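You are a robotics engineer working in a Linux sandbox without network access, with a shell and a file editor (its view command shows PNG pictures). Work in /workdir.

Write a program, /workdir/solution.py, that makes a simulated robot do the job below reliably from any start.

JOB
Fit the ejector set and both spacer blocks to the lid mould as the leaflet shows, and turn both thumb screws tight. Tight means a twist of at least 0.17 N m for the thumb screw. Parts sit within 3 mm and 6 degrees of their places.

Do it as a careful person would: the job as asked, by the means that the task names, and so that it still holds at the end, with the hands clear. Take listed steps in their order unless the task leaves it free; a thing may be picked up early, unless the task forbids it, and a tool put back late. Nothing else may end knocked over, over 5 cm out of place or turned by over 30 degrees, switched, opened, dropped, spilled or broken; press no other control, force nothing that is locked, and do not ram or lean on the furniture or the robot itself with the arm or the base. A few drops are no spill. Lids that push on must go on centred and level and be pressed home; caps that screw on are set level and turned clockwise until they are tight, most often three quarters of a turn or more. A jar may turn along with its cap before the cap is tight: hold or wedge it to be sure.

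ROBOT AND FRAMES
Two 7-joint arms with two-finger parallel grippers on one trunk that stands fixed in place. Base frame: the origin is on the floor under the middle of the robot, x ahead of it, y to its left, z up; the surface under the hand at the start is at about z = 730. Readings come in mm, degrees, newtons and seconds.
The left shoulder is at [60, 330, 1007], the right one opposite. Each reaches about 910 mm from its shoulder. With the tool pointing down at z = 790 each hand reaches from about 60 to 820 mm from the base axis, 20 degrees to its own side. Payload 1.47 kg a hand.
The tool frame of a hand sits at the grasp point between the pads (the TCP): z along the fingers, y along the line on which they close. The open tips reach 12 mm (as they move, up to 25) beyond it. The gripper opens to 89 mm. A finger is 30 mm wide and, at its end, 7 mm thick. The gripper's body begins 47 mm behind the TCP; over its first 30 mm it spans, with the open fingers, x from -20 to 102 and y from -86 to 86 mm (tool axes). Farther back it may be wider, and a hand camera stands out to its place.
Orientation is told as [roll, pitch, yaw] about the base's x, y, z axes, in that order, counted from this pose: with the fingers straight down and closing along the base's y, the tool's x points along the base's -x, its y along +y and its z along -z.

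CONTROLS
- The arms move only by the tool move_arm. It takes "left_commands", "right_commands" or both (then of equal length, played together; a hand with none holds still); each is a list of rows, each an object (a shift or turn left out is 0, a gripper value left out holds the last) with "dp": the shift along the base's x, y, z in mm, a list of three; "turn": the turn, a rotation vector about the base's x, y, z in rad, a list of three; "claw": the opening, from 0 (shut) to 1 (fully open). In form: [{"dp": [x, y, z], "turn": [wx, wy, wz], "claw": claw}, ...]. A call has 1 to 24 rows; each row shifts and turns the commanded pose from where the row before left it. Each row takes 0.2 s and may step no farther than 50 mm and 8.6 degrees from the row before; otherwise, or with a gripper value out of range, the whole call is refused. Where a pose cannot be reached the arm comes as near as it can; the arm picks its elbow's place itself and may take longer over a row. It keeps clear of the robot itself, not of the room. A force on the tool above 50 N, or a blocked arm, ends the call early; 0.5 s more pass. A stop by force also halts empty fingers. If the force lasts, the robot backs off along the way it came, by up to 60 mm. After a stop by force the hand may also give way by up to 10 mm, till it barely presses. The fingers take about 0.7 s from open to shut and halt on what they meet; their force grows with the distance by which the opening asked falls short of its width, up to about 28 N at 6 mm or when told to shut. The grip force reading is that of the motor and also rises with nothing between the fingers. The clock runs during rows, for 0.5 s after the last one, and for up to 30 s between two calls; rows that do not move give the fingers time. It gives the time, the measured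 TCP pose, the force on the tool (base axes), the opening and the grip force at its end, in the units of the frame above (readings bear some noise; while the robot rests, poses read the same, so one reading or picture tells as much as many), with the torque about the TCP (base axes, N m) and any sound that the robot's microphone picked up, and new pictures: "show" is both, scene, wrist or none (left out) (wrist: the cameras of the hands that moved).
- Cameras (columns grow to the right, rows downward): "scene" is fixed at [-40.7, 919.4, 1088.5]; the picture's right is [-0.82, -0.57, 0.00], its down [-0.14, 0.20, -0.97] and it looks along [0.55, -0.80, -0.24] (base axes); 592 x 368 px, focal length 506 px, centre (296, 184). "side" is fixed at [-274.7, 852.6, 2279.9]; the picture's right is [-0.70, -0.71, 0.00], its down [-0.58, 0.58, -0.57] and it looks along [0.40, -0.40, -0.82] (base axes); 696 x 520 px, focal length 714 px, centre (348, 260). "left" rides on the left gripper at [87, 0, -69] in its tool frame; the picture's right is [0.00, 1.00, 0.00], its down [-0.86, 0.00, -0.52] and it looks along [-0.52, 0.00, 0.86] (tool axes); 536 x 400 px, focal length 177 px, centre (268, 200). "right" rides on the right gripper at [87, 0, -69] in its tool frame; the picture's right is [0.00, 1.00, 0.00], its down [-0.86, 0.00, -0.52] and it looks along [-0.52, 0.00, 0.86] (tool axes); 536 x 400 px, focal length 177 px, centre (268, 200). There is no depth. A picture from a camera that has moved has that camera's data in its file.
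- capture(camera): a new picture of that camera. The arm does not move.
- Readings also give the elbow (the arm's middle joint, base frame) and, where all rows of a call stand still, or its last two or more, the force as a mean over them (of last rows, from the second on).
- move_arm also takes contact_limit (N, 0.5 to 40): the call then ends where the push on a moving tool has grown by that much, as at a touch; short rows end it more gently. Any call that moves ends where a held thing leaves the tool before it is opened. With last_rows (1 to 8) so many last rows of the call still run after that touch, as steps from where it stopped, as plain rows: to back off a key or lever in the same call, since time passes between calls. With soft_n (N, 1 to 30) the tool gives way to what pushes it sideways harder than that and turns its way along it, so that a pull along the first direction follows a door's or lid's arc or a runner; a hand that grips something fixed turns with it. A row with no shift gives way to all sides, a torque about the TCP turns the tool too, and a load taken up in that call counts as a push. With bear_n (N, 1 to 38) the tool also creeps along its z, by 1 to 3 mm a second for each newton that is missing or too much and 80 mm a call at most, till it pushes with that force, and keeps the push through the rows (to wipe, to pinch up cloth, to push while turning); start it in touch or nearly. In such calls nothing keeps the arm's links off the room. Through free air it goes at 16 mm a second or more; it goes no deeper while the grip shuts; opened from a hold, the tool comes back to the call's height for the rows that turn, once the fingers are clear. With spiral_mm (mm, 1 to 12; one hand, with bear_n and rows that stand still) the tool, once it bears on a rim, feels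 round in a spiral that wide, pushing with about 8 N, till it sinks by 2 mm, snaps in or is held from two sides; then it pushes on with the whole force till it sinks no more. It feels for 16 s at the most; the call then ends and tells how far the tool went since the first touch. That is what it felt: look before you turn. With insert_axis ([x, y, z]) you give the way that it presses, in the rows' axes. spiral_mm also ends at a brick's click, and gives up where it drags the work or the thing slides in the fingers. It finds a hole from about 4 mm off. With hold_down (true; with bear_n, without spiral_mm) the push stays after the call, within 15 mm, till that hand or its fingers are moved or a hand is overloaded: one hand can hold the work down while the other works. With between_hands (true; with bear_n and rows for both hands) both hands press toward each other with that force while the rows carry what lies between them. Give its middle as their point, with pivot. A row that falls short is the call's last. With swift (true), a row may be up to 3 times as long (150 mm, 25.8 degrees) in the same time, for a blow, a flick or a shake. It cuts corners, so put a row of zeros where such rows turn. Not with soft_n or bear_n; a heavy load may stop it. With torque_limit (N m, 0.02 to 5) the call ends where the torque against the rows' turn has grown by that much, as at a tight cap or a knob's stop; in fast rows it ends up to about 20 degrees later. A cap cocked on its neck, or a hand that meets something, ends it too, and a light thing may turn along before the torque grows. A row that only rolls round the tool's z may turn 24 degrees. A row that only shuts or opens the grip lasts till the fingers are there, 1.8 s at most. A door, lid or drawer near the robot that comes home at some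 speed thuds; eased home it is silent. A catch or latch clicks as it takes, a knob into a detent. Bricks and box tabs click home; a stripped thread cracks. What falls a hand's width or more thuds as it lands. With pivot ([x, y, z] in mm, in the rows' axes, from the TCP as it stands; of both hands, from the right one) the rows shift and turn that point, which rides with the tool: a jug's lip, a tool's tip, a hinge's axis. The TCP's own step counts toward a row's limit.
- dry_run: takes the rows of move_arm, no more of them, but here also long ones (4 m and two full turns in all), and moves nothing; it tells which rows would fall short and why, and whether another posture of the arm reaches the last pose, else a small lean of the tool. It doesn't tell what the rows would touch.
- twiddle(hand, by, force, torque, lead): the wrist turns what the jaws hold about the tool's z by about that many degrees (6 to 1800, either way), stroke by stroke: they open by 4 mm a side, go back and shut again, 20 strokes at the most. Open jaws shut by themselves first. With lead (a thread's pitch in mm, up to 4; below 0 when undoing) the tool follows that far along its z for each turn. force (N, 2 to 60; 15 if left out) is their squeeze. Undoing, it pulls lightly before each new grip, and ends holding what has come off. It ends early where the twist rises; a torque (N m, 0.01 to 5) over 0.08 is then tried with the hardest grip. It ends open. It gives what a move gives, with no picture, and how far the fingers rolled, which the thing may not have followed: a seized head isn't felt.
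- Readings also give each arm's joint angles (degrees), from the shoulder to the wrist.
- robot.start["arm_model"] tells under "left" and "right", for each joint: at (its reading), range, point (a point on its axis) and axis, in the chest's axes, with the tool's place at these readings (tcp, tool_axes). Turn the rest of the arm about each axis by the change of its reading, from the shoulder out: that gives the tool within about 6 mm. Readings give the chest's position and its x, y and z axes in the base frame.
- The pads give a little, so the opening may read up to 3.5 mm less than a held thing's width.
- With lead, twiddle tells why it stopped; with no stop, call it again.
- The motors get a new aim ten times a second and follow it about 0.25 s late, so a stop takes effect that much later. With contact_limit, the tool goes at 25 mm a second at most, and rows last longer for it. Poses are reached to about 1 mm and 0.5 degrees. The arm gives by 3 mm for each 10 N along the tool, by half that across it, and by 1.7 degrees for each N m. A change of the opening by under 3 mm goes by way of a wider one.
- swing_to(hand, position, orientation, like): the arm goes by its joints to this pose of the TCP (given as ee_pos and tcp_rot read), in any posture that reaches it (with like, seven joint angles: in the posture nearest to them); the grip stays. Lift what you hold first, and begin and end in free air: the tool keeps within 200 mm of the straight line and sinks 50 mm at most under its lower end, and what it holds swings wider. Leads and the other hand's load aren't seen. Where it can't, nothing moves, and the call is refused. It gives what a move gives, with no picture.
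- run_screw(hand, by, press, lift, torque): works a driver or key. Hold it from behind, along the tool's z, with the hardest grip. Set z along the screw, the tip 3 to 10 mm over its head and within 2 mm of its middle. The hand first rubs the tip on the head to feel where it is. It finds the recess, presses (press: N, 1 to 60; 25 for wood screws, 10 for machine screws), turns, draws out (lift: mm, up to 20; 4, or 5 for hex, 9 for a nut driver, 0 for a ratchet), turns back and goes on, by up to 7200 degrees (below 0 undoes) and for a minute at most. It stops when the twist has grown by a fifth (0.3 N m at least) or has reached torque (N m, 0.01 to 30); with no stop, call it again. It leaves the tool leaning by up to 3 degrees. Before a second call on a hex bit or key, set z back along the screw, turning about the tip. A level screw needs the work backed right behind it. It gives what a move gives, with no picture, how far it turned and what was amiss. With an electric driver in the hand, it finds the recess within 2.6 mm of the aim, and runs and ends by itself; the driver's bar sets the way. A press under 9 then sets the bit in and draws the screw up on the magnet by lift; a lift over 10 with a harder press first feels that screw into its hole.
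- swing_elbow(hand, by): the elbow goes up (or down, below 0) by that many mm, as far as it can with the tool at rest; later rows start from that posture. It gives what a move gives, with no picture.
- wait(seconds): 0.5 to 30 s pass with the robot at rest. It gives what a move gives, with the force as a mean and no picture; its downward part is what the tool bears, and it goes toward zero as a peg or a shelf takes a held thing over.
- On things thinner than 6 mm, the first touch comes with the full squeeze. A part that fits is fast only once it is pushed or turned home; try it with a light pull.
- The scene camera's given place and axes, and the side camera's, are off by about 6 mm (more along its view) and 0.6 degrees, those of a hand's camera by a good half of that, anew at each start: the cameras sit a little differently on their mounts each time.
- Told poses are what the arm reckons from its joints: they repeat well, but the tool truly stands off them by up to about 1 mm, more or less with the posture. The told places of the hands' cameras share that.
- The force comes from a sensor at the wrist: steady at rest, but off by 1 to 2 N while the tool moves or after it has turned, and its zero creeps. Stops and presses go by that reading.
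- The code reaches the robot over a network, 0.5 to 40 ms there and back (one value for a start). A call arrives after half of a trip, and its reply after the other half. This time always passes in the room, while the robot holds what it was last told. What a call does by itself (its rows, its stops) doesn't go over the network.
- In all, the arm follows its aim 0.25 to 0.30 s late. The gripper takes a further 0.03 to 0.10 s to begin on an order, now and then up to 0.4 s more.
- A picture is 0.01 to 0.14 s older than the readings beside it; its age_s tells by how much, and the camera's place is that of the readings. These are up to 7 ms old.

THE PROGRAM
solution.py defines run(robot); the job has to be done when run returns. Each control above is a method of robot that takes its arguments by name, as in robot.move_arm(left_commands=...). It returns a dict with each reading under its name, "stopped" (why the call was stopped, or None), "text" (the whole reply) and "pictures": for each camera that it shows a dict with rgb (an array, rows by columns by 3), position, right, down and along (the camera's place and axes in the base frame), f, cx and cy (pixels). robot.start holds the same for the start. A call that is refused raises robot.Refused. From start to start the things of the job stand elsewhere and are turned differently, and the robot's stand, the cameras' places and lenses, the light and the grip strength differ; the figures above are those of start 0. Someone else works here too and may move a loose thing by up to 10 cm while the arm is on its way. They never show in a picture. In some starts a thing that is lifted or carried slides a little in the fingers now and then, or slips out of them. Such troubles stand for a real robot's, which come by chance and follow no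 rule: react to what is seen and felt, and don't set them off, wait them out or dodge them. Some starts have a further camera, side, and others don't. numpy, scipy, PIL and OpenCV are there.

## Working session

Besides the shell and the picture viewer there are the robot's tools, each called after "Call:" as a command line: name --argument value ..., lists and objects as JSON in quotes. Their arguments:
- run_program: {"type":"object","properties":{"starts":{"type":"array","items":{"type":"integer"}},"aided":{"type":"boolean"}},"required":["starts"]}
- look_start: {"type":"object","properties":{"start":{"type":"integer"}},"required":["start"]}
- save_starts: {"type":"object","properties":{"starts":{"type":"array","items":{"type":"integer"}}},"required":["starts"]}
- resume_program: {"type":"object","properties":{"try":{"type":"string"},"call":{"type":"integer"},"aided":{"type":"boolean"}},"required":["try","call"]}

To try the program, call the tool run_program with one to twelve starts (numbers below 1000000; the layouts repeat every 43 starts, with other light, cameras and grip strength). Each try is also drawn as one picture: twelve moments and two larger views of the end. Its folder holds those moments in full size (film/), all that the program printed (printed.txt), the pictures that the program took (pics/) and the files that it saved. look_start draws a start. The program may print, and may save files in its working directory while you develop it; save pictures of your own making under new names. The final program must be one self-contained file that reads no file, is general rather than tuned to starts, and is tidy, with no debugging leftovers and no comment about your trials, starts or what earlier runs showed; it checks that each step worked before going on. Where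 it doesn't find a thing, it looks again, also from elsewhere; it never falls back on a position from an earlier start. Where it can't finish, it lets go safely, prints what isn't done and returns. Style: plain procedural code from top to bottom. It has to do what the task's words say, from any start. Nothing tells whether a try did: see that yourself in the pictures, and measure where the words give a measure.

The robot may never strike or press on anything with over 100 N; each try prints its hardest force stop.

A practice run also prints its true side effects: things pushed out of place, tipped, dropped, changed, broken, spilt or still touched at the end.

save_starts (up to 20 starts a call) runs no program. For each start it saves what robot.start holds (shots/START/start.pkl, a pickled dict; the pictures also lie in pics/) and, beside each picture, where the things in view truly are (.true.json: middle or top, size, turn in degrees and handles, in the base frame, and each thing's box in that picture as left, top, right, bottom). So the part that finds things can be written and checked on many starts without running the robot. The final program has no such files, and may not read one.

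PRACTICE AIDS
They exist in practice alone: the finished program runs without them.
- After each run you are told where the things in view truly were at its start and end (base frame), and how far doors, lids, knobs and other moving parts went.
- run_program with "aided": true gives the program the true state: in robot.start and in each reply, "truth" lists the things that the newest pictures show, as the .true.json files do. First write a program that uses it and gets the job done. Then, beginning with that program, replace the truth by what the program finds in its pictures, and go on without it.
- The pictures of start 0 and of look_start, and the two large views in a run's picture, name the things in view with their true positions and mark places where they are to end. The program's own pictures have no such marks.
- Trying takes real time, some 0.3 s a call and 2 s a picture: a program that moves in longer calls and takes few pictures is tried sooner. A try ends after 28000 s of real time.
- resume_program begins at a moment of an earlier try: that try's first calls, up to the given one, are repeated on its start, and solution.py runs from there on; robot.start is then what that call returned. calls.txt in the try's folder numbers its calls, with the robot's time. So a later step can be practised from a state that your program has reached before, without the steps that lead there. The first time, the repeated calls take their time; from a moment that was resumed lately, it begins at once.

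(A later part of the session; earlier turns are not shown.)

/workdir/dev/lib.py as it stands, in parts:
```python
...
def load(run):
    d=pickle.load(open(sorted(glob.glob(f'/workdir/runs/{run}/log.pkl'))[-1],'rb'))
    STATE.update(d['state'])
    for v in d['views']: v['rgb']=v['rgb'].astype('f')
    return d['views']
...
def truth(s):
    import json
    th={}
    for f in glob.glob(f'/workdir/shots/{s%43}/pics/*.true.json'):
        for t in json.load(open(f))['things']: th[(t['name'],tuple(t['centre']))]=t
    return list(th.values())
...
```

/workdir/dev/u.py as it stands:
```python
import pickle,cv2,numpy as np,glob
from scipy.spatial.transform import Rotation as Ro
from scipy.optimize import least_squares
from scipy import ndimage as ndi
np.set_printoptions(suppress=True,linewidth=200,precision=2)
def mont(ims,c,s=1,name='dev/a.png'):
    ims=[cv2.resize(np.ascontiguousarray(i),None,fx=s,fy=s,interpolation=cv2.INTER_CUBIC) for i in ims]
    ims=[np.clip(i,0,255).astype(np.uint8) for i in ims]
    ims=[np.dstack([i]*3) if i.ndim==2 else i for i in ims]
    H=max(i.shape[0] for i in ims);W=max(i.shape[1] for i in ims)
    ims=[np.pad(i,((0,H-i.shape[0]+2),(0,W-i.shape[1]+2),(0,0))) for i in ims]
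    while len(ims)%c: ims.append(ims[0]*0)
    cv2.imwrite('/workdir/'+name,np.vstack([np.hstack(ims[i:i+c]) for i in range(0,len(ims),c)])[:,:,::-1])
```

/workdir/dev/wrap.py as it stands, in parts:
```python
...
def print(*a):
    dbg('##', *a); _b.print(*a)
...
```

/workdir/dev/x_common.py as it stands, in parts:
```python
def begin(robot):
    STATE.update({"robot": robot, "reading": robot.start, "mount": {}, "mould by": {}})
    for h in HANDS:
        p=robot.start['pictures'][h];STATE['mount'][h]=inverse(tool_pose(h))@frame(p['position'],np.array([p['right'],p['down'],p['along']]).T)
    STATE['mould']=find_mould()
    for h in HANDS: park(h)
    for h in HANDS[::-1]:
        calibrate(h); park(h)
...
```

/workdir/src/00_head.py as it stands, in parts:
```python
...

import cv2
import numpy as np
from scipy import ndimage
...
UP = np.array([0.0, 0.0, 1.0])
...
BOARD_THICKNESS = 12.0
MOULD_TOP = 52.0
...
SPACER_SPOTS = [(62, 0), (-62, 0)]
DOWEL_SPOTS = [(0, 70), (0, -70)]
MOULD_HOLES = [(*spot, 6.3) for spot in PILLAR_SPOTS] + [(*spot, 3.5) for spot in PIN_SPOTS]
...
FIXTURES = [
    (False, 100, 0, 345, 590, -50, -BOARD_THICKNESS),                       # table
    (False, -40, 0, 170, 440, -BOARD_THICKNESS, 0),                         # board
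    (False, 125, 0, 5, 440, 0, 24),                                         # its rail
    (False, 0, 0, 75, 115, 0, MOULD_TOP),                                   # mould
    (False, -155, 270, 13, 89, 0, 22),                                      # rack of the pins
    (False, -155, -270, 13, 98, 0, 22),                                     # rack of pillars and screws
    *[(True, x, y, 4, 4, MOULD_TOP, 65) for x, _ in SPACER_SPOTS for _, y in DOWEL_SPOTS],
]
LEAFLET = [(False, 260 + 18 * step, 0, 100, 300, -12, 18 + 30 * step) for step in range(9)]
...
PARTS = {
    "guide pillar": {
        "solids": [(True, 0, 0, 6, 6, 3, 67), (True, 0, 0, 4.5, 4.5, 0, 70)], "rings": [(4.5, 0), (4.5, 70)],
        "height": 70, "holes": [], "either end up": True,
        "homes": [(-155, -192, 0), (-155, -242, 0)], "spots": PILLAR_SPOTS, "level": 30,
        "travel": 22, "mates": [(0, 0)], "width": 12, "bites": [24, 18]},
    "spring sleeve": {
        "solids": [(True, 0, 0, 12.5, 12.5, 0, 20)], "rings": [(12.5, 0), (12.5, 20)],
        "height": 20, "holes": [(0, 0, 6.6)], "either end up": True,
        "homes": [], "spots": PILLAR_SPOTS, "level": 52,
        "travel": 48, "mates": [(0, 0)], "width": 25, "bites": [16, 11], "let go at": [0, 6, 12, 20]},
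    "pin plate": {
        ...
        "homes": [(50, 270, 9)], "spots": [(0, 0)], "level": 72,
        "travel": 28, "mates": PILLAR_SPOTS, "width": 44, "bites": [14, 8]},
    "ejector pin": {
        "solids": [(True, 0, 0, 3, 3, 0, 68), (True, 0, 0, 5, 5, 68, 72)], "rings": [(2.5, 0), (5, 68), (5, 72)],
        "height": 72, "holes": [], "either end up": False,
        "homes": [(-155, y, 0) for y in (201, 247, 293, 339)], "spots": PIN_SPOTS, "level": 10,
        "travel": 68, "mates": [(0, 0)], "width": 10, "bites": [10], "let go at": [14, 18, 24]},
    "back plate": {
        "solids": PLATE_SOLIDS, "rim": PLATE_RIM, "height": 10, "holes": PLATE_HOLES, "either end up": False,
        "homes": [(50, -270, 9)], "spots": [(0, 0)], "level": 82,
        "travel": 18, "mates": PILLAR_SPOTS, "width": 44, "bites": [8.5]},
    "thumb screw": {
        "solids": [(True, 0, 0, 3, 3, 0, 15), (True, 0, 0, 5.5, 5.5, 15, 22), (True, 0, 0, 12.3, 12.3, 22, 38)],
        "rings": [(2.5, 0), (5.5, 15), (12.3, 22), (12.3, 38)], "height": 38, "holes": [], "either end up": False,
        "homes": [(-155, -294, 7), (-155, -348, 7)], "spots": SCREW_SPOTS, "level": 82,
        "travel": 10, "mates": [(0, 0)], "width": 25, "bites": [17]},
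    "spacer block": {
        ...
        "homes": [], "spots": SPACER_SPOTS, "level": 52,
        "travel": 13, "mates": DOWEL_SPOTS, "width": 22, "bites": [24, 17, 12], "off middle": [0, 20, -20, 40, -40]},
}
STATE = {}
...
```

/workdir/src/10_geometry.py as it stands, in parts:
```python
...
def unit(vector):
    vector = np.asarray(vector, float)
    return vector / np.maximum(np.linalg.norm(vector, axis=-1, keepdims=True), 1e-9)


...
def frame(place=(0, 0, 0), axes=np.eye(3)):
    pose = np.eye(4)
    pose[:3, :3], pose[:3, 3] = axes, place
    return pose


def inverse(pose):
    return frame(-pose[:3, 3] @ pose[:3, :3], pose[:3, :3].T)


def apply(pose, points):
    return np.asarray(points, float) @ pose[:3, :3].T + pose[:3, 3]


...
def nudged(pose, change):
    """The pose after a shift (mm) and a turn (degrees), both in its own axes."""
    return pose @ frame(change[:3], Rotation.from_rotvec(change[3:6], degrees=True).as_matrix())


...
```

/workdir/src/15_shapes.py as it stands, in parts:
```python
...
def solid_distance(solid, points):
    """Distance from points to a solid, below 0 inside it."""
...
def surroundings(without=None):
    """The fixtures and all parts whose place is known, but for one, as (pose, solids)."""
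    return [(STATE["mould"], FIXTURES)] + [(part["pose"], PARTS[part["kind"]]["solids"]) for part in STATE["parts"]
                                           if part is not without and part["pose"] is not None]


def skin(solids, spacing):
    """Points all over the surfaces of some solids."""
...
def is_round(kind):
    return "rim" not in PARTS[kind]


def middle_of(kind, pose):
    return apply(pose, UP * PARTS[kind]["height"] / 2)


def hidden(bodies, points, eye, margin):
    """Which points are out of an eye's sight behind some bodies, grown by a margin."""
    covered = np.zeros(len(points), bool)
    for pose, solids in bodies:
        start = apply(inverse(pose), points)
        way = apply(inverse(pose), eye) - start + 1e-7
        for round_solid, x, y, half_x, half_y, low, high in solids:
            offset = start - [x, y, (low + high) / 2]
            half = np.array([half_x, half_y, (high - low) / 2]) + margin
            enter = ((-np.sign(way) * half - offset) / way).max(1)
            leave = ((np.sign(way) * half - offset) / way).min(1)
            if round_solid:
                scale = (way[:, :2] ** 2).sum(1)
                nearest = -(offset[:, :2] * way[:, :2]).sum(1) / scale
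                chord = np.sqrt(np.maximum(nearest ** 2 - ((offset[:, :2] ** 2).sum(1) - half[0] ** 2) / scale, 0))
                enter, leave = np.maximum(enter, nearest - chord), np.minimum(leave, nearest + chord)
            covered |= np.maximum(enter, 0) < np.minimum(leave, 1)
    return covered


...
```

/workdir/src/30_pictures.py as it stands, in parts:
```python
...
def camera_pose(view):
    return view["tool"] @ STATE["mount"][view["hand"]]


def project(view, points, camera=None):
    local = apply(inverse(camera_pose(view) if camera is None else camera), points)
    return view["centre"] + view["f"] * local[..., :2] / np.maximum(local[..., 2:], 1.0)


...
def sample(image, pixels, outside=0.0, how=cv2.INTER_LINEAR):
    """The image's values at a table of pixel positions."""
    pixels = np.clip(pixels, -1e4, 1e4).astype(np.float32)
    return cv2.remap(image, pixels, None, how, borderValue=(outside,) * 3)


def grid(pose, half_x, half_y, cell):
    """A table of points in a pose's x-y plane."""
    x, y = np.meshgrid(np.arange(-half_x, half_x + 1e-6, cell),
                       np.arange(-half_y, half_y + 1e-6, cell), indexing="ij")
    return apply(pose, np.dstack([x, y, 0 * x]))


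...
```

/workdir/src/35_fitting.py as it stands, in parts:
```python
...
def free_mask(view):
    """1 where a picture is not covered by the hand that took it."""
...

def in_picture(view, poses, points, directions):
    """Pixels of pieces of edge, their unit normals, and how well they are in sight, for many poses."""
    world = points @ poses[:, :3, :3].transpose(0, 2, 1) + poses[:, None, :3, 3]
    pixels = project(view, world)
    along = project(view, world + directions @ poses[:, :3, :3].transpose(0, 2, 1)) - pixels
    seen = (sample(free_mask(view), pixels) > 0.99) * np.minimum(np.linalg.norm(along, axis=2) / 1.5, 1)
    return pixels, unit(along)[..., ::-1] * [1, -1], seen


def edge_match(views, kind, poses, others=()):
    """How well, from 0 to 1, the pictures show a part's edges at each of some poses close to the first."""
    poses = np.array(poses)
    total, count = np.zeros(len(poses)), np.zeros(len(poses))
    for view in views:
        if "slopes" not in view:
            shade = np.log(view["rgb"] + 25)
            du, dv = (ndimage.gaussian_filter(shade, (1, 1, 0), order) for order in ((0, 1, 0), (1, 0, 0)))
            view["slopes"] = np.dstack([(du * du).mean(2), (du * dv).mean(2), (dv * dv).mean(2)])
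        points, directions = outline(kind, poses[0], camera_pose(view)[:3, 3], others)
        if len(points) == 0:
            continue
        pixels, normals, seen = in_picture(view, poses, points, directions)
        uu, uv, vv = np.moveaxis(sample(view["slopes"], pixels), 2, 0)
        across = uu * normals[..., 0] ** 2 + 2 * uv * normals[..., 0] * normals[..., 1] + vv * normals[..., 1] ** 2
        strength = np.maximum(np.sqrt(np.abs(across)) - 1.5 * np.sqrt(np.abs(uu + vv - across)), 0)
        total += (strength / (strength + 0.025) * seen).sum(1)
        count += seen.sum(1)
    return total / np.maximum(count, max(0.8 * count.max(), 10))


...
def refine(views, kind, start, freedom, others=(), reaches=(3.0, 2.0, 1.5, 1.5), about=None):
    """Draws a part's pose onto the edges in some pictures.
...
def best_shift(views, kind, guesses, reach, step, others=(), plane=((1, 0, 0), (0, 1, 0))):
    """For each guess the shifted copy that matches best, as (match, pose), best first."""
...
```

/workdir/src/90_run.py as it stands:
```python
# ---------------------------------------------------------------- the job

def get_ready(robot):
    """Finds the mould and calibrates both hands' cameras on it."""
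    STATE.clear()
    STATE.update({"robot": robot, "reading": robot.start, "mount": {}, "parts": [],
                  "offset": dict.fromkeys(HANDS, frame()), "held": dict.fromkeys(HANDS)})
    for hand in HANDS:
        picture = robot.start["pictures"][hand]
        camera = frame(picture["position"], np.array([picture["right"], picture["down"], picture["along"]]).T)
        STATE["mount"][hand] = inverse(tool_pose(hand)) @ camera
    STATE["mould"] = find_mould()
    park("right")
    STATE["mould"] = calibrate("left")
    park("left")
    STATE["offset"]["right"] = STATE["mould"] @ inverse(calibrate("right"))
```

View /workdir/dev/a.png

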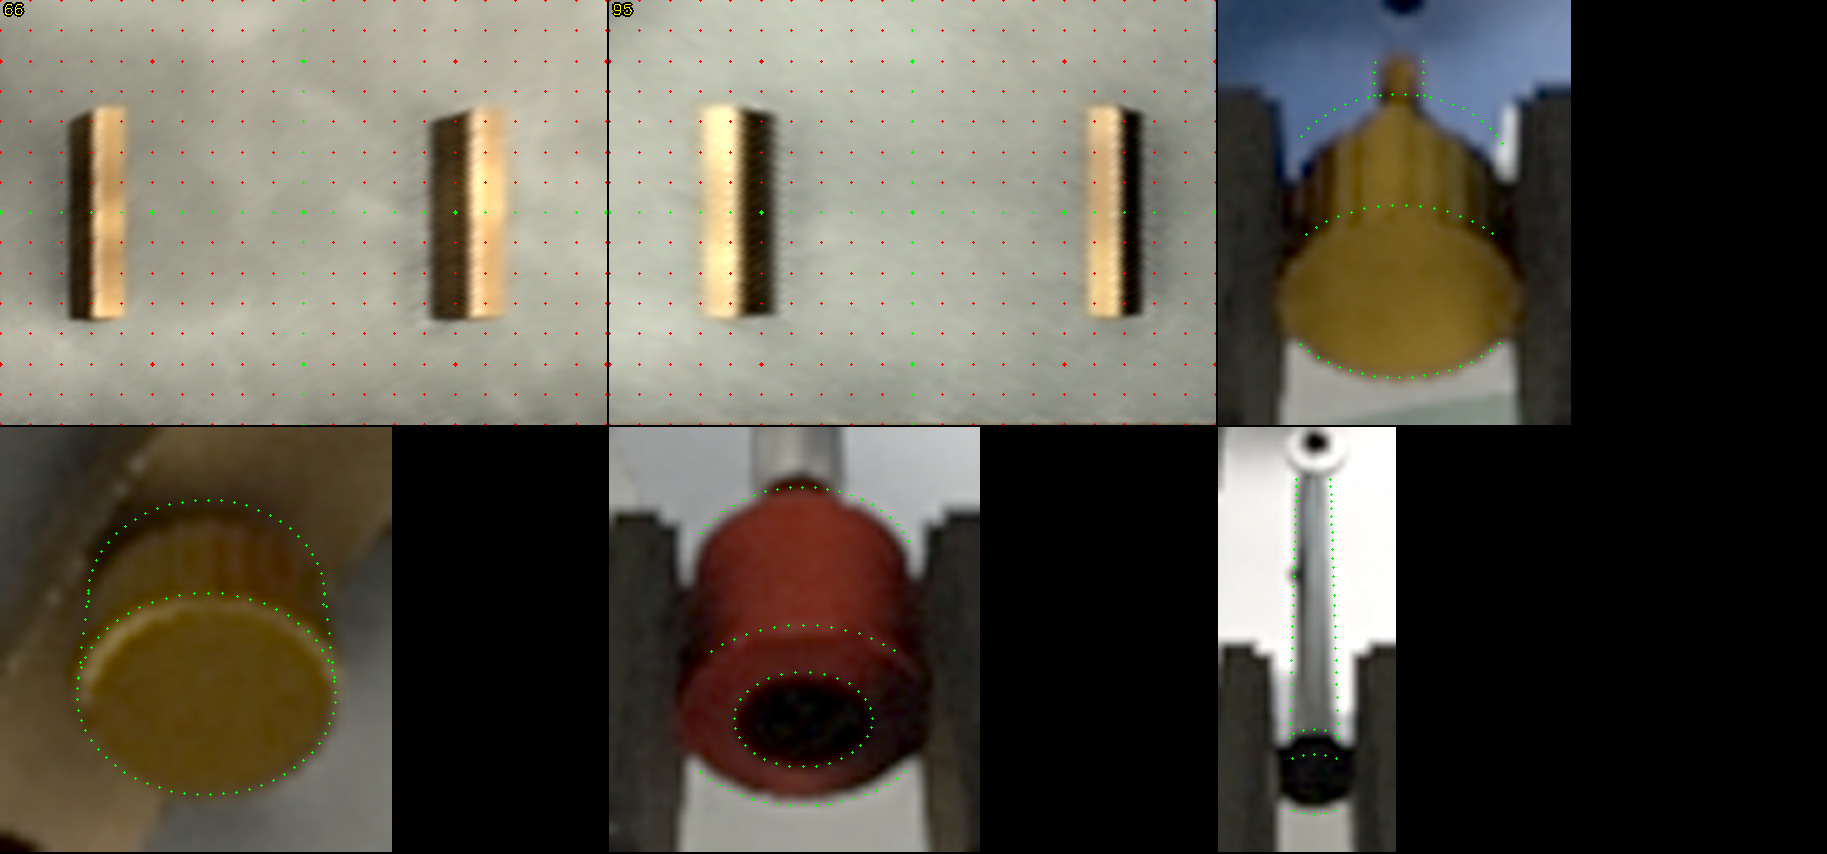

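```bash
cd /workdir && python3 - <<'E'
p='src/15_shapes.py';s=open(p).read()
i=s.index('def hidden')
s=s[:i]+'''def first_hit(bodies, eye, points, margin=0.0):
    """At which share of the way from an eye to each point some bodies, grown by a margin, begin."""
    share = np.full(len(points), 1e3)
    for pose, solids in bodies:
        start = apply(inverse(pose), eye)
        way = (apply(inverse(pose), points) - start + 1e-7).T.copy()
        for round_solid, x, y, half_x, half_y, low, high in solids:
            offset = (start - [x, y, (low + high) / 2])[:, None]
            half = np.array([[half_x], [half_y], [(high - low) / 2]]) + margin
            middle, span = -offset / way, half / np.abs(way)
            enter, leave = (middle - span).max(0), (middle + span).min(0)
            if round_solid:
                scale = (way[:2] ** 2).sum(0)
                nearest = -(offset[:2] * way[:2]).sum(0) / scale
                chord = np.sqrt(np.maximum(nearest ** 2 - ((offset[:2] ** 2).sum() - half[0] ** 2) / scale, 0))
                enter, leave = np.maximum(enter, nearest - chord), np.minimum(leave, nearest + chord)
            share = np.where(np.maximum(enter, 0) < leave, np.minimum(share, enter), share)
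    return share


def straight_edge(start, end, faces, spacing):
    """Short pieces of an edge: rows of middle, course and the normals of the two faces that meet there."""
    start, end = np.array(start, float), np.array(end, float)
    count = int(np.linalg.norm(end - start) / spacing) + 1
    shares = (np.arange(count)[:, None] + 0.5) / count
    return np.stack(np.broadcast_arrays(start + shares * (end - start), (end - start) / count, *faces), 1)


def round_edge(x, y, z, radius, faces_up, is_hole=False, spacing=1.3):
    angles = np.linspace(0, 2 * np.pi, int(2 * np.pi * radius / spacing), endpoint=False)
    spokes = np.stack([np.cos(angles), np.sin(angles), 0 * angles], 1)
    face = UP if faces_up else -UP
    return np.stack(np.broadcast_arrays([x, y, z] + radius * spokes, spacing * np.cross(UP, spokes),
                                        face, face if is_hole else spokes), 1)


def prism_edges(rim, low, high, spacing=4.0):
    corners = np.array([[x, y, 0.0] for x, y in rim])
    outward = unit(np.cross(corners - np.roll(corners, 1, 0), UP))
    edges = []
    for i, corner in enumerate(corners):
        for z, face in ((low, -UP), (high, UP)):
            edges.append(straight_edge(corners[i - 1] + z * UP, corner + z * UP, (face, outward[i]), spacing))
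        if high - low > 20:
            edges.append(straight_edge(corners[i - 1] + low * UP, corners[i - 1] + high * UP, outward[[i - 1, i]], spacing))
    return edges


@functools.cache
def edges_of(kind):
    """All edges of a part; the flanks of a round one are those seen from its x side."""
    shape = PARTS[kind]
    edges = [round_edge(x, y, z, radius, z > 0, True) for x, y, radius in shape["holes"] for z in (0, shape["height"])]
    if not is_round(kind):
        return np.concatenate(edges + prism_edges(shape["rim"], 0, shape["height"]))
    edges += [round_edge(0, 0, z, radius, z == shape["height"]) for radius, z in shape["rings"]]
    for _, _, _, radius, _, low, high in shape["solids"]:
        edges += [straight_edge((0, y, low), (0, y, high), [(1, 0, 0)] * 2, 2.0) for y in (radius, -radius)]
    return np.concatenate(edges)


@functools.cache
def fixture_edges():
    edges = [round_edge(x, y, MOULD_TOP, radius, True) for x, y, radius in MOULD_HOLES]
    for round_solid, x, y, a, b, low, high in FIXTURES:
        if not round_solid:
            edges += prism_edges([(x + a, y + b), (x - a, y + b), (x - a, y - b), (x + a, y - b)], low, high)
    return np.concatenate(edges)


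def facing(kind, poses, eye):
    """Turns about a part's own z that bring its edges into the form in which an eye sees them."""
    turns = np.tile(np.eye(3), (len(poses), 1, 1))
    if is_round(kind):
        x, y = unit(np.einsum("nji,nj->ni", poses[:, :3, :2], eye - poses[:, :3, 3]) + 1e-6).T
        turns[:, :2, :2] = np.moveaxis([[x, -y], [y, x]], 2, 0)
    return turns


def outline(kind, pose, eye, others=()):
    """The middles and the courses of the pieces of a part's edges that an eye can see."""
    edges = edges_of(kind) @ facing(kind, pose[None], eye)[0].T
    edges = edges[first_hit([(pose, PARTS[kind]["solids"])], eye, apply(pose, edges[:, 0]), -0.25) > 1]
    edges = edges[first_hit(others, eye, apply(pose, edges[:, 0]), -1.5) > 1]
    return edges[:, 0], edges[:, 1]


'''
open(p,'w').write(s)
p='src/00_head.py';s=open(p).read()
s=s.replace("import cv2\n","import functools\n\nimport cv2\n")
s=s.replace('''    *[(True, x, y, 4, 4, MOULD_TOP, 65) for x, _ in SPACER_SPOTS for _, y in DOWEL_SPOTS],
''','''    *[(False, 50, y, 35, 5, 0, 9) for y in (-333, -207, 207, 333)],         # battens under the plates
    *[(True, x, y, 4, 4, MOULD_TOP, 65) for x, _ in SPACER_SPOTS for _, y in DOWEL_SPOTS],
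''')
s=s.replace("(True, 0, 0, 6, 6, 3, 67), (True, 0, 0, 4.5, 4.5, 0, 70)]","(True, 0, 0, 4.5, 4.5, 0, 3), (True, 0, 0, 6, 6, 3, 67), (True, 0, 0, 4.5, 4.5, 67, 70)]")
s=s.replace('"rings": [(12.5, 0), (12.5, 20)]','"rings": [(12.25, 0.5), (12.1, 20)]')
s=s.replace('(True, 0, 0, 3, 3, 0, 68)','(True, 0, 0, 2.5, 2.5, 0, 68)').replace('[(2.5, 0), (5, 68), (5, 72)]','[(2, 0), (5, 68), (4.7, 72)]')
s=s.replace('(True, 0, 0, 3, 3, 0, 15), (True, 0, 0, 5.5, 5.5, 15, 22), (True, 0, 0, 12.3, 12.3, 22, 38)','(True, 0, 0, 2.5, 2.5, 0, 15), (True, 0, 0, 5.5, 5.5, 15, 25), (True, 0, 0, 12.3, 12.3, 25, 38)').replace('[(2.5, 0), (5.5, 15), (12.3, 22), (12.3, 38)]','[(2, 0), (5.5, 15), (12.3, 25), (12, 38)]')
open(p,'w').write(s)
p='src/35_fitting.py';s=open(p).read()
s=s.replace('''        if "slopes" not in view:
            shade = np.log(view["rgb"] + 25)
            du, dv = (ndimage.gaussian_filter(shade, (1, 1, 0), order) for order in ((0, 1, 0), (1, 0, 0)))
            view["slopes"] = np.dstack([(du * du).mean(2), (du * dv).mean(2), (dv * dv).mean(2)])
''','').replace('sample(view["slopes"], pixels)','sample(slopes(view), pixels)')
s=s.replace('''def in_picture(''','''def slopes(view):
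    """The structure tensor of a picture."""
    if "slopes" not in view:
        shade = np.log(view["rgb"] + 25)
        du, dv = (ndimage.gaussian_filter(shade, (1, 1, 0), order) for order in ((0, 1, 0), (1, 0, 0)))
        view["slopes"] = np.dstack([(du * du).mean(2), (du * dv).mean(2), (dv * dv).mean(2)])
    return view["slopes"]


def in_picture(''')
open(p,'w').write(s)
E
cat > src/37_search.py <<'E'
# ---------------------------------------------------------------- searching pictures for a part that may lie anyhow

def colour_map(view, kind):
    """How much each pixel has the colour of a kind of part, from 0 to 1."""
    red, green, blue = np.moveaxis(np.log(view["rgb"] + 12), 2, 0)
    if kind == "spring sleeve":
        excess = np.minimum(red - green - 0.25, red - 2 * green + blue)
    elif kind == "thumb screw":
        excess = np.minimum(green - blue - 0.3, red - green + 0.3)
    elif kind == "back plate":
        excess = blue - red - 0.1
    else:
        excess = 0.55 - np.abs(red - blue)
    return cv2.blur(np.clip(excess / 0.25, 0, 1), (3, 3))


def new_edges(view, part):
    """A picture's thinned edges that no known thing accounts for, as vectors of twice their angle."""
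    uu, uv, vv = np.moveaxis(slopes(view), 2, 0)
    strength, angle = np.sqrt(np.hypot(uu - vv, 2 * uv)), np.arctan2(2 * uv, uu - vv)
    du, dv = (np.int16(1e4 * strength * turn(angle / 2)) for turn in (np.cos, np.sin))
    weight = (cv2.Canny(du, dv, 80, 200, L2gradient=True) > 0) * strength / (strength + 0.02) * free_mask(view)
    eye, others = camera_pose(view)[:3, 3], surroundings(part)
    known = [(STATE["mould"], fixture_edges()[:, 0], fixture_edges()[:, 1])]
    known += [(other["pose"], *outline(other["kind"], other["pose"], eye)) for other in STATE["parts"]
              if other is not part and other["pose"] is not None]
    for pose, points, courses in known:
        points, courses = apply(pose, points), courses @ pose[:3, :3].T
        seen = (first_hit(others, eye, points, -0.5) > 1) & (apply(inverse(camera_pose(view)), points)[:, 2] > 20)
        lines = project(view, np.stack([points - courses / 2, points + courses / 2], 1)[seen])
        cv2.polylines(weight, list(np.round(lines).astype(np.int32)), False, 0, 3)
    return np.dstack([-weight * np.cos(angle), -weight * np.sin(angle)])


def known_depth(view, bodies):
    """For each pixel how deep the sight goes before it meets a known body or the hand."""
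    height, width = view["rgb"].shape[:2]
    pixels = np.stack(np.meshgrid(np.arange(1.5, width, 4), np.arange(1.5, height, 4)), -1)
    rays = np.dstack([(pixels - view["centre"]) / view["f"], np.ones(pixels.shape[:2])])
    camera = camera_pose(view)
    depth = first_hit(bodies, camera[:3, 3], apply(camera, rays.reshape(-1, 3)), -2.0).reshape(rays.shape[:2])
    return cv2.resize(depth.astype(np.float32), (width, height), interpolation=cv2.INTER_NEAREST) * free_mask(view)


def clues(view, part):
    """For each blur a map of new edges, of the part's colour and of the known depth."""
    edges, rest = new_edges(view, part), [colour_map(view, part["kind"]), known_depth(view, surroundings(part))]
    return {blur: np.dstack([cv2.GaussianBlur(edges, (0, 0), blur) * 2.5 * blur, *rest]) for blur in (4.0, 2.0, 1.0)}


def rough_match(views, maps, kind, poses):
    """How well, from 0 to 1, the clues in some pictures fit a part at each of very many poses."""
    edges = edges_of(kind)
    edges = edges[np.linspace(0, len(edges) - 1, 56).astype(int)].astype(np.float32)
    found, in_sight, whole = np.zeros((3, len(poses)))
    for view, clue in zip(views, maps):
        camera = camera_pose(view)
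        local = inverse(camera) @ poses
        middles = local[:, :3, 3] + local[:, :3, 2] * PARTS[kind]["height"] / 2
        near = np.flatnonzero((np.linalg.norm(middles, axis=1) < 430)
                              & (np.abs(middles[:, :2]) < middles[:, 2:] * view["centre"] / view["f"]).all(1))
        for batch in np.split(near, np.arange(2000, len(near), 2000)) if len(near) else ():
            axes = (local[batch, :3, :3] @ facing(kind, poses[batch], camera[:3, 3])).astype(np.float32)
            place = local[batch, :3, 3].astype(np.float32)
            eye = -np.einsum("nji,nj->ni", axes, place)
            turned_to = np.any([eye @ edges[:, i].T > (edges[:, 0] * edges[:, i]).sum(1) for i in (2, 3)], 0)
            x, y, z = (axes[:, i] @ edges[:, 0].T + place[:, i:i + 1] for i in range(3))
            dx, dy, dz = (axes[:, i] @ np.float32(unit(edges[:, 1]).T) for i in range(3))
            u, v = x / np.maximum(z, 1), y / np.maximum(z, 1)
            du, dv = dx - u * dz, dy - v * dz
            size = du * du + dv * dv + 1e-6
            values = sample(clue, np.dstack([u, v]) * np.float32(view["f"]) + np.float32(view["centre"]))
            agreement = (values[..., 0] * (du * du - dv * dv) + values[..., 1] * 2 * du * dv) / size
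            weight = turned_to * np.sqrt(np.minimum(size, 1))
            seen = weight * (z < values[..., 3] + 2)
            colour = sample(clue, project(view, middles[batch], frame())[:, None])[:, 0, 2]
            found[batch] += (seen * np.clip(agreement, -0.1, 1)).sum(1) * (0.6 + 0.4 * colour)
            in_sight[batch] += seen.sum(1)
            whole[batch] = np.maximum(whole[batch], weight.sum(1))
    return found / (in_sight + 0.5 * whole + 1)


def height_map(bodies):
    """The height of the highest body over the table round the mould, in cells of 2 mm."""
    points = grid(frame(STATE["mould"][:3, 3]), 400, 700, 2.0)
    heights = np.full(points.shape[:2], STATE["mould"][2, 3] - BOARD_THICKNESS - 5, np.float32)
    for pose, solids in bodies:
        for solid in solids:
            if pose[2, 2] > 0.99:
                inside = solid_distance(solid, apply(inverse(pose), points) * [1, 1, 0] + UP * (solid[6] - 1.5)) < -1
                heights[inside] = np.maximum(heights[inside], pose[2, 3] + solid[6])
            else:
                cloud = apply(pose, skin([solid], 1.4))
                cells = np.round((cloud - points[0, 0])[:, :2] / 2).astype(int)
                np.maximum.at(heights, tuple(np.clip(cells, 0, np.array(heights.shape) - 1).T), cloud[:, 2])
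    return heights


def at_rest(kind, heights, places, axes):
    """Poses of a part that is let down, turned as given, with its middle over each of some places."""
    cloud = edges_of(kind)[:, 0] - UP * PARTS[kind]["height"] / 2
    if is_round(kind):
        cloud = np.concatenate([cloud, cloud[:, [1, 0, 2]]])
    cloud = cloud[np.linspace(0, len(cloud) - 1, 90).astype(int)].astype(np.float32)
    poses = np.tile(np.eye(4), (len(places), 1, 1))
    poses[:, :3, :3], poses[:, :2, 3] = axes, places
    for batch in np.split(np.arange(len(places)), np.arange(4000, len(places), 4000)):
        corner = np.float32(places[batch] - STATE["mould"][:2, 3] + [400, 700])
        x, y, z = (np.float32(axes[batch, i]) @ cloud.T for i in range(3))
        cells = np.dstack([y + corner[:, 1:], x + corner[:, :1]]) / 2
        poses[batch, 2, 3] = (sample(heights, cells, float(heights.min()), cv2.INTER_NEAREST) - z).max(1)
    poses[:, :3, 3] -= poses[:, :3, 2] * PARTS[kind]["height"] / 2
    return poses


def distinct(kind, poses, scores, count, apart):
    """The indices of the best poses that are not alike."""
    marks = np.hstack([poses[:, :3, 3], poses[:, :3, 3] + poses[:, :3, 2] * PARTS[kind]["height"],
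                       poses[:, :3, 1] * (0 if is_round(kind) else 60)])
    left, chosen = np.argsort(-scores)[:40 * count], []
    while len(left) and len(chosen) < count:
        chosen.append(left[0])
        left = left[np.linalg.norm(marks[left] - marks[left[0]], axis=1) > apart]
    return chosen


def search(part, views, low, high, samples):
    """Likely poses of a part with its middle between two corners, as (match, pose), best first."""
    kind, others, random = part["kind"], surroundings(part), STATE["random"]
    maps, heights = [clues(view, part) for view in views], height_map(others)

    def rate(places, turns, blur):
        poses = at_rest(kind, heights, places, Rotation.from_euler("yxz", turns, degrees=True).as_matrix())
        return poses, rough_match(views, [clue[blur] for clue in maps], kind, poses)

    tilts = np.array([1, 0 if is_round(kind) else 0.6, 0])
    places = random.uniform(low, high, (samples, 2))
    turns = np.stack([random.choice(PARTS[kind]["rests"], samples), np.zeros(samples), random.uniform(0, 360, samples)], 1)
    turns += random.normal(0, 25, (samples, 3)) * tilts * (random.random((samples, 3)) < 0.25)
    poses, scores = rate(places, turns, 2.0 if is_round(kind) else 4.0)
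    for count, step, blur in ((200, 7, 4), (120, 5, 2), (60, 4, 2), (40, 3, 2), (30, 2, 1), (20, 1.5, 1), (12, 1, 1)):
        keep = np.repeat(distinct(kind, poses, scores, count, 14), 70)
        size = step * random.choice([0.3, 1, 2.5], (len(keep), 1)) * (np.arange(len(keep)) % 70 > 0)[:, None]
        places = places[keep] + random.normal(0, 1, (len(keep), 2)) * size
        free = tilts * (random.random((len(keep), 3)) < 0.3) + UP * (1 if is_round(kind) else 0.3)
        turns = turns[keep] + random.normal(0, 2, (len(keep), 3)) * size * free
        poses, scores = rate(places, turns, min(blur, 2) if is_round(kind) else blur)
        best = scores.reshape(-1, 70).argmax(1) + np.arange(0, len(keep), 70)
        places, turns, poses, scores = places[best], turns[best], poses[best], scores[best]
    poses = poses[distinct(kind, poses, scores, 8, 14)]
    poses = np.concatenate([poses, [refine(views, kind, pose, np.array([3, 3, 1, 3, 3, 3.0]), others) for pose in poses]])
    scores = rough_match(views, [clue[1] for clue in maps], kind, poses)
    return [(scores[i], poses[i]) for i in distinct(kind, poses, scores, 8, 14)]


E
python3 - <<'E'
p='/workdir/src/00_head.py';s=open(p).read()
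for k,r in (('"width": 12,','[90]'),('"width": 25, "bites": [16','[0, 90]'),('"width": 44, "bites": [14','[0, 0, 0, 180]'),('"width": 10,','[88]'),('"width": 44, "bites": [8','[0]'),('"width": 25, "bites": [17','[90, 90, 68, 180]'),('"width": 22,','[0, 90]')):
    s=s.replace(k,f'"rests": {r}, '+k)
open(p,'w').write(s)
p='/workdir/src/90_run.py';s=open(p).read()
s=s.replace('"parts": [],','"parts": [], "random": np.random.default_rng(0),')
open(p,'w').write(s)
E
cat > dev/t.py <<'E'
exec(open('/workdir/dev/lib.py').read())
import time
for s in (3,4,5):
    V=[v for v in load(f'009_start{s}') if v['tag']=='survey'];M=STATE['mould'];STATE['random']=np.random.default_rng(0)
    STATE['parts']=[{'kind':k,'pose':M@frame(h),'spot':None} for k in PARTS for h in PARTS[k]['homes']]
    T=truth(s)
    for k in ('spacer block','spacer block','spring sleeve','spring sleeve'):
        p={'kind':k,'pose':None,'spot':None};t=time.time()
        R=search(p,V,M[:2,3]+[-260,-560],M[:2,3]+[125,560],100000)
        err=lambda P:min(np.linalg.norm(middle_of(k,P)-x['centre']) for x in T if x['name']==k)
        print(s,k,'%.1fs'%(time.time()-t),[(round(float(a),2),round(err(P)),round(float(P[2,2]),1)) for a,P in R])
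        p['pose']=R[0][1];STATE['parts'].append(p)
E
python3 dev/t.py
```

```text
3 spacer block 5.3s [(0.49, 1, 1.0), (0.48, 2, 1.0), (0.48, 1, 1.0), (0.47, 2, 1.0), (0.36, 343, 0.0), (0.36, 20, 1.0), (0.35, 12, 1.0), (0.34, 348, 0.0)]
3 spacer block 4.9s [(0.48, 1, 1.0), (0.46, 5, 1.0), (0.37, 29, 1.0), (0.36, 16, 1.0), (0.34, 15, 1.0), (0.33, 34, 1.0), (0.32, 27, 1.0), (0.32, 39, 1.0)]
3 spring sleeve 4.5s [(0.6, 1, -1.0), (0.6, 1, 1.0), (0.43, 1, 1.0), (0.42, 1, -1.0), (0.3, 4, -0.1), (0.29, 4, -0.0), (0.28, 4, -0.1), (0.28, 225, 0.0)]
3 spring sleeve 4.5s [(0.43, 1, 1.0), (0.42, 1, -1.0), (0.27, 229, 0.0), (0.27, 222, -0.0), (0.25, 239, -0.0), (0.25, 219, 0.0), (0.24, 4, -0.1), (0.24, 4, 0.1)]
4 spacer block 5.2s [(0.56, 1, 1.0), (0.52, 1, 1.0), (0.52, 1, 1.0), (0.51, 0, 1.0), (0.46, 16, 1.0), (0.43, 29, 1.0), (0.43, 19, 1.0), (0.39, 45, 1.0)]
4 spacer block 5.0s [(0.52, 1, 1.0), (0.52, 1, 1.0), (0.44, 333, 0.6), (0.44, 313, 0.6), (0.43, 206, 0.6), (0.42, 309, 0.6), (0.41, 231, 0.6), (0.4, 218, 0.6)]
4 spring sleeve 4.6s [(0.37, 6, 0.7), (0.37, 6, -0.7), (0.33, 2, 1.0), (0.28, 4, 0.1), (0.28, 343, -0.0), (0.27, 71, -0.6), (0.27, 78, -0.6), (0.27, 340, 0.0)]
4 spring sleeve 4.5s [(0.33, 2, -1.0), (0.32, 1, 1.0), (0.28, 3, 0.1), (0.28, 4, -0.1), (0.28, 342, -0.0), (0.27, 340, 0.0), (0.26, 81, 0.7), (0.26, 71, -0.7)]
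5 spacer block 4.9s [(0.58, 0, 1.0), (0.57, 0, 1.0), (0.44, 14, 1.0), (0.42, 21, 1.0), (0.41, 43, 1.0), (0.41, 29, 1.0), (0.41, 44, 1.0), (0.4, 23, 1.0)]
5 spacer block 4.9s [(0.46, 197, 0.8), (0.43, 295, 0.1), (0.43, 184, 0.8), (0.39, 224, -0.2), (0.38, 321, 0.8), (0.38, 102, 0.7), (0.35, 107, -0.8), (0.35, 279, 0.8)]
5 spring sleeve 4.1s [(0.42, 0, -1.0), (0.41, 0, 1.0), (0.4, 0, 1.0), (0.3, 4, -0.1), (0.28, 4, 0.1), (0.27, 278, -0.6), (0.27, 4, -0.2), (0.27, 4, 0.0)]
5 spring sleeve 3.9s [(0.4, 0, 1.0), (0.27, 596, 0.7), (0.27, 4, 0.1), (0.27, 282, -0.0), (0.27, 4, -0.1), (0.26, 302, 0.0), (0.26, 301, -0.0), (0.26, 286, 0.7)]
```

```bash
cd /workdir && cat >> dev/lib.py <<'E'
def full(v,items,g=.7):
    im=np.ascontiguousarray((255*(v['rgb']/255)**g).astype(np.uint8))
    for k,P,c in items:
        pts,_=outline(k,P,camera_pose(v)[:3,3])
        for q in project(v,apply(P,pts)): cv2.circle(im,tuple(np.round(q).astype(int).tolist()),0 if is_round(k) else 1,c,-1)
    return im
def fresh():
    STATE['random']=np.random.default_rng(0)
    STATE['parts']=[{'kind':k,'pose':STATE['mould']@frame(h),'spot':None} for k in PARTS for h in PARTS[k]['homes']]
E
cat > dev/t.py <<'E'
exec(open('/workdir/dev/lib.py').read())
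s=5
V=[v for v in load(f'009_start{s}') if v['tag']=='survey'];M=STATE['mould'];fresh();it=[]
for k in ('spacer block','spacer block'):
    p={'kind':k,'pose':None,'spot':None}
    R=search(p,V,M[:2,3]+[-260,-560],M[:2,3]+[125,560],100000)
    p['pose']=R[0][1];STATE['parts'].append(p)
it=[(k,R[0][1],G),(k,R[1][1],Rd),(k,R[3][1],Cy)]
E=[np.linalg.norm(new_edges(V[i],p),axis=2)*255 for i in (0,1,3)]
mont([full(V[i],it) for i in (0,1,3)]+E,3,1.1)
E
python3 dev/t.py
```

```text
(no output)
```

View /workdir/dev/a.png

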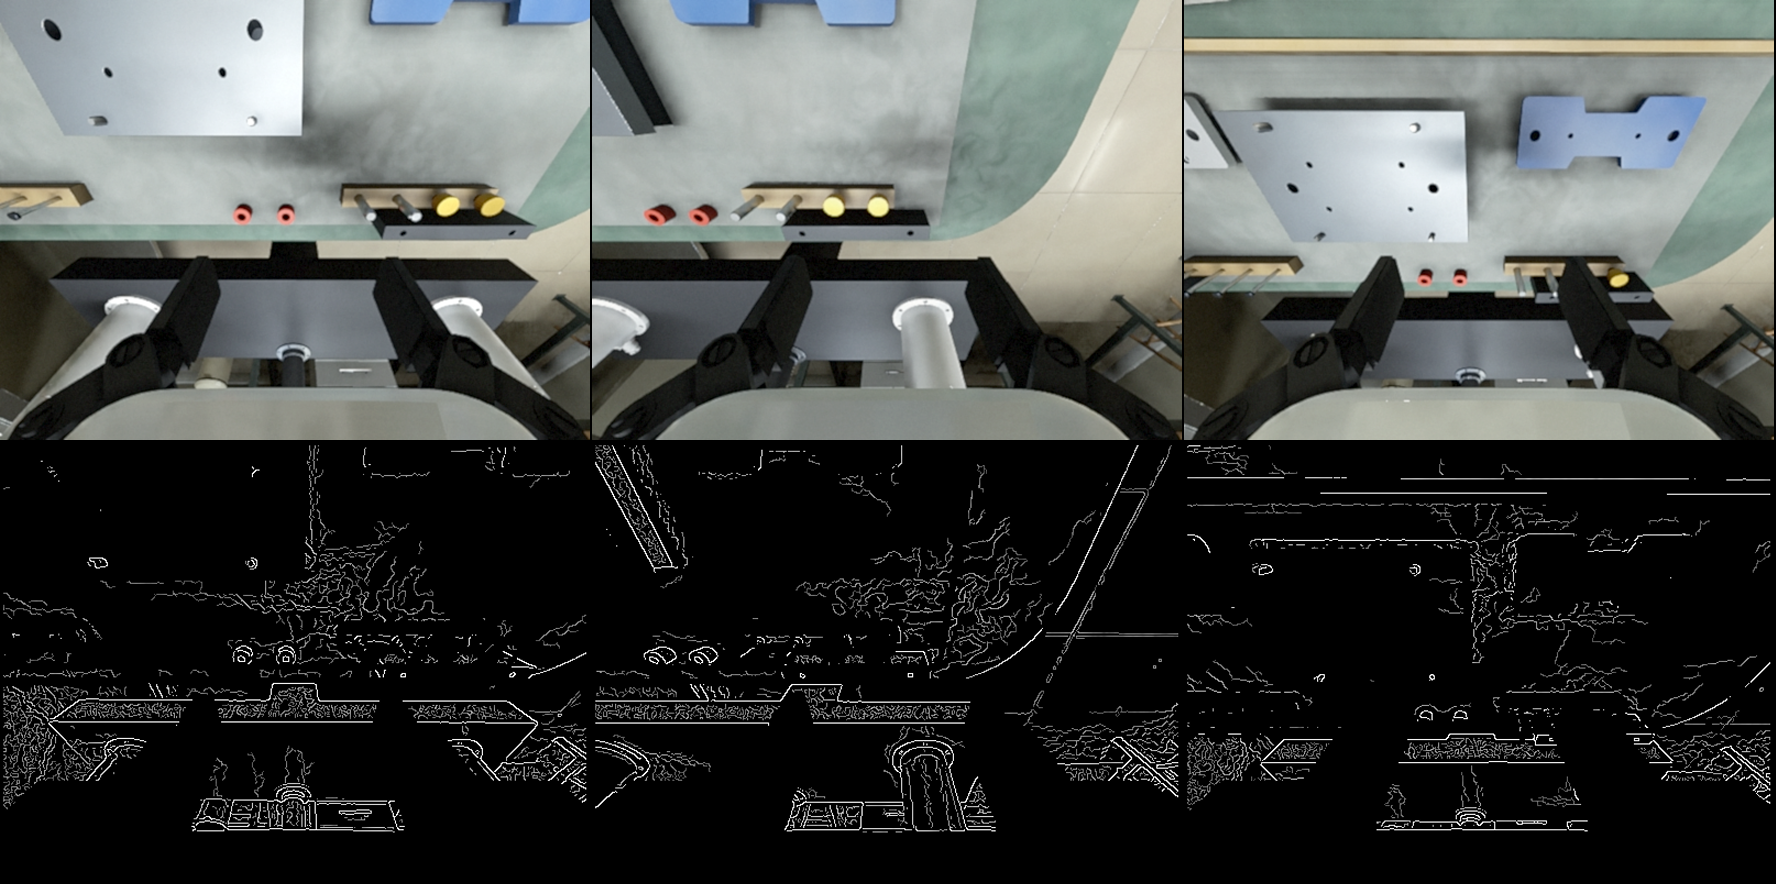

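```bash
cd /workdir && cat > dev/t.py <<'E'
exec(open('/workdir/dev/lib.py').read())
def tr(v,k):
    T=v['truth'];T=T['things'] if isinstance(T,dict) else T
    t=min([t for t in T if t['name']==k],key=lambda t:np.linalg.norm(t['centre']-v['tool'][:3,3]));return apply(inverse(v['tool']),t['centre']),t['tilt']
def loose(v,k,H):
    P=v['tool']@H;ab=v['tool']@frame([0,0,15])
    g=[nudged(ab,[0,0,0,0,a,0])@inverse(ab)@P for a in (0,-4,4,-8,8)]
    b=best_shift([v],k,g,10,1,plane=v['tool'][:3,[0,2]].T)[0][1]
    Q=refine([v],k,b,np.array([4,.3,4,.5,5,.3]),about=ab)
    return Q,(inverse(v['tool'])@Q)[:3,3]-H[:3,3],Rotation.from_matrix((inverse(v['tool'])@Q@inverse(H))[:3,:3]).as_rotvec(degrees=True)[1],edge_match([v],k,[P,Q])
for s in (38,6,5):
    V=load(f'009_start{s}')
    for i,v in enumerate(V):
        if (v['tag'] or '').startswith('held'):
            k,a,b,_=v['marks'][0];H=inverse(v['tool'])@a
            d=tr(v,k)[0]-tr(V[i-1],k)[0]
            if s==38 or np.linalg.norm(d)>1.6 or k=='thumb screw':
                A=loose(V[i-1],k,H);B=loose(v,k,H)
                print(s,i,k[:9],'true',d.round(1),tr(v,k)[1],'| grip',A[1].round(1),round(A[2],1),A[3],'| held',B[1].round(1),round(B[2],1),B[3])
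E
python3 dev/t.py
```

```text
38 29 guide pil true [ 0.2 -0.5 -0.2] 0 | grip [-15.3  -0.    2.3] -9.0 [0.42 0.57] | held [12.2 -0.6 -5.2] 4.6 [0.71 0.62]
38 35 guide pil true [ 0.8 -0.1 -0.5] 0 | grip [-16.2  -0.2   3.4] -8.5 [0.48 0.65] | held [ 9.7 -0.6 -4.1] 3.9 [0.84 0.82]
38 41 spring sl true [-0.1  1.3 -0.6] 0 | grip [ 0.5 -0.  -0.2] 2.3 [0.53 0.57] | held [-0.8 -0.1  0.8] 1.7 [0.47 0.54]
38 47 spring sl true [0.3 0.4 0.1] 0 | grip [ 6.7 -0.  -5.3] -0.1 [0.42 0.43] | held [-1.6  0.   1. ] 0.2 [0.72 0.76]
38 53 pin plate true [-0.7 -0.4  0.2] 1 | grip [-0.2  0.1  0.3] -0.5 [0.79 0.81] | held [-0.2  0.   0.3] -0.5 [0.78 0.8 ]
38 59 ejector p true [-0.5 -0.3  0.5] 0 | grip [-10.6   0.    4.6] -4.3 [0.48 0.48] | held [-2.4 -0.1 -0.5] -1.9 [0.84 0.84]
38 65 ejector p true [ 0.7 -0.6 -0.5] 0 | grip [-6.4  0.   3.5] -2.1 [0.55 0.57] | held [-6.6 -0.4  0.2] -5.1 [0.84 0.85]
38 71 ejector p true [-0.1  0.1  0.5] 0 | grip [-8.1  0.4  4.6] -2.9 [0.64 0.7 ] | held [ 3.5  0.3 -8.8] -6.2 [0.77 0.79]
38 77 ejector p true [-0.5  0.8  0. ] 1 | grip [ 0.2 -0.4 -0.1] 0.0 [0.65 0.63] | held [-17.1   0.7   4.9] -8.9 [0.53 0.5 ]
38 83 back plat true [0.7 0.3 0.7] 0 | grip [ 0.1 -0.1  0.1] 0.0 [0.83 0.83] | held [ 0.  -0.   0.2] -0.0 [0.85 0.86]
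38 89 thumb scr true [0.1 0.6 0.2] 0 | grip [ 1.   0.  -1.1] -0.4 [0.65 0.66] | held [ 0.9  0.1 -0.9] -0.1 [0.71 0.7 ]
38 95 thumb scr true [ 0.1  0.4 -0.2] 0 | grip [ 1.1 -0.  -0.2] 0.4 [0.59 0.64] | held [ 1.2  0.1 -0.5] 0.4 [0.75 0.76]
38 101 spacer bl true [ 0.3 -0.   0.4] 0 | grip [-0.2 -0.   0.1] -0.1 [0.8  0.81] | held [-0.3 -0.   0.2] -0.1 [0.84 0.84]
38 107 spacer bl true [-0.3  0.1  5.5] 0 | grip [-0.3  0.1  0.1] 0.0 [0.75 0.76] | held [-0.4 -0.   5.4] -0.1 [0.46 0.81]
6 89 thumb scr true [ 0.1 -0.9 -0. ] 0 | grip [-1.3 -0.1  0.4] 0.5 [0.43 0.52] | held [-0.2 -0.  -0.2] 1.2 [0.6  0.63]
6 95 thumb scr true [0.9 1.4 0.2] 0 | grip [ 0.8  0.1 -1.2] 0.4 [0.66 0.66] | held [-0.1 -0.  -0.6] -0.1 [0.73 0.76]
6 101 spacer bl true [-0.2 -0.1  5.6] 0 | grip [-0.5 -0.   0.9] -0.4 [0.79 0.8 ] | held [0.1 0.  6. ] -0.1 [0.39 0.82]
6 107 spacer bl true [2.3 0.2 0.3] 0 | grip [-1.2  0.1  0.8] -0.6 [0.74 0.76] | held [-0.1  0.   0.2] 0.3 [0.8 0.8]
5 89 thumb scr true [ 0.3  0.9 -0.5] 0 | grip [ 2.4 -0.  -2.3] -0.1 [0.67 0.7 ] | held [ 0.4  0.  -0.4] -0.1 [0.75 0.75]
5 95 thumb scr true [0.8 0.6 0.2] 1 | grip [ 2.8 -0.1 -2.3] 0.0 [0.62 0.69] | held [ 0.8  0.1 -0.4] -0.1 [0.72 0.74]
```

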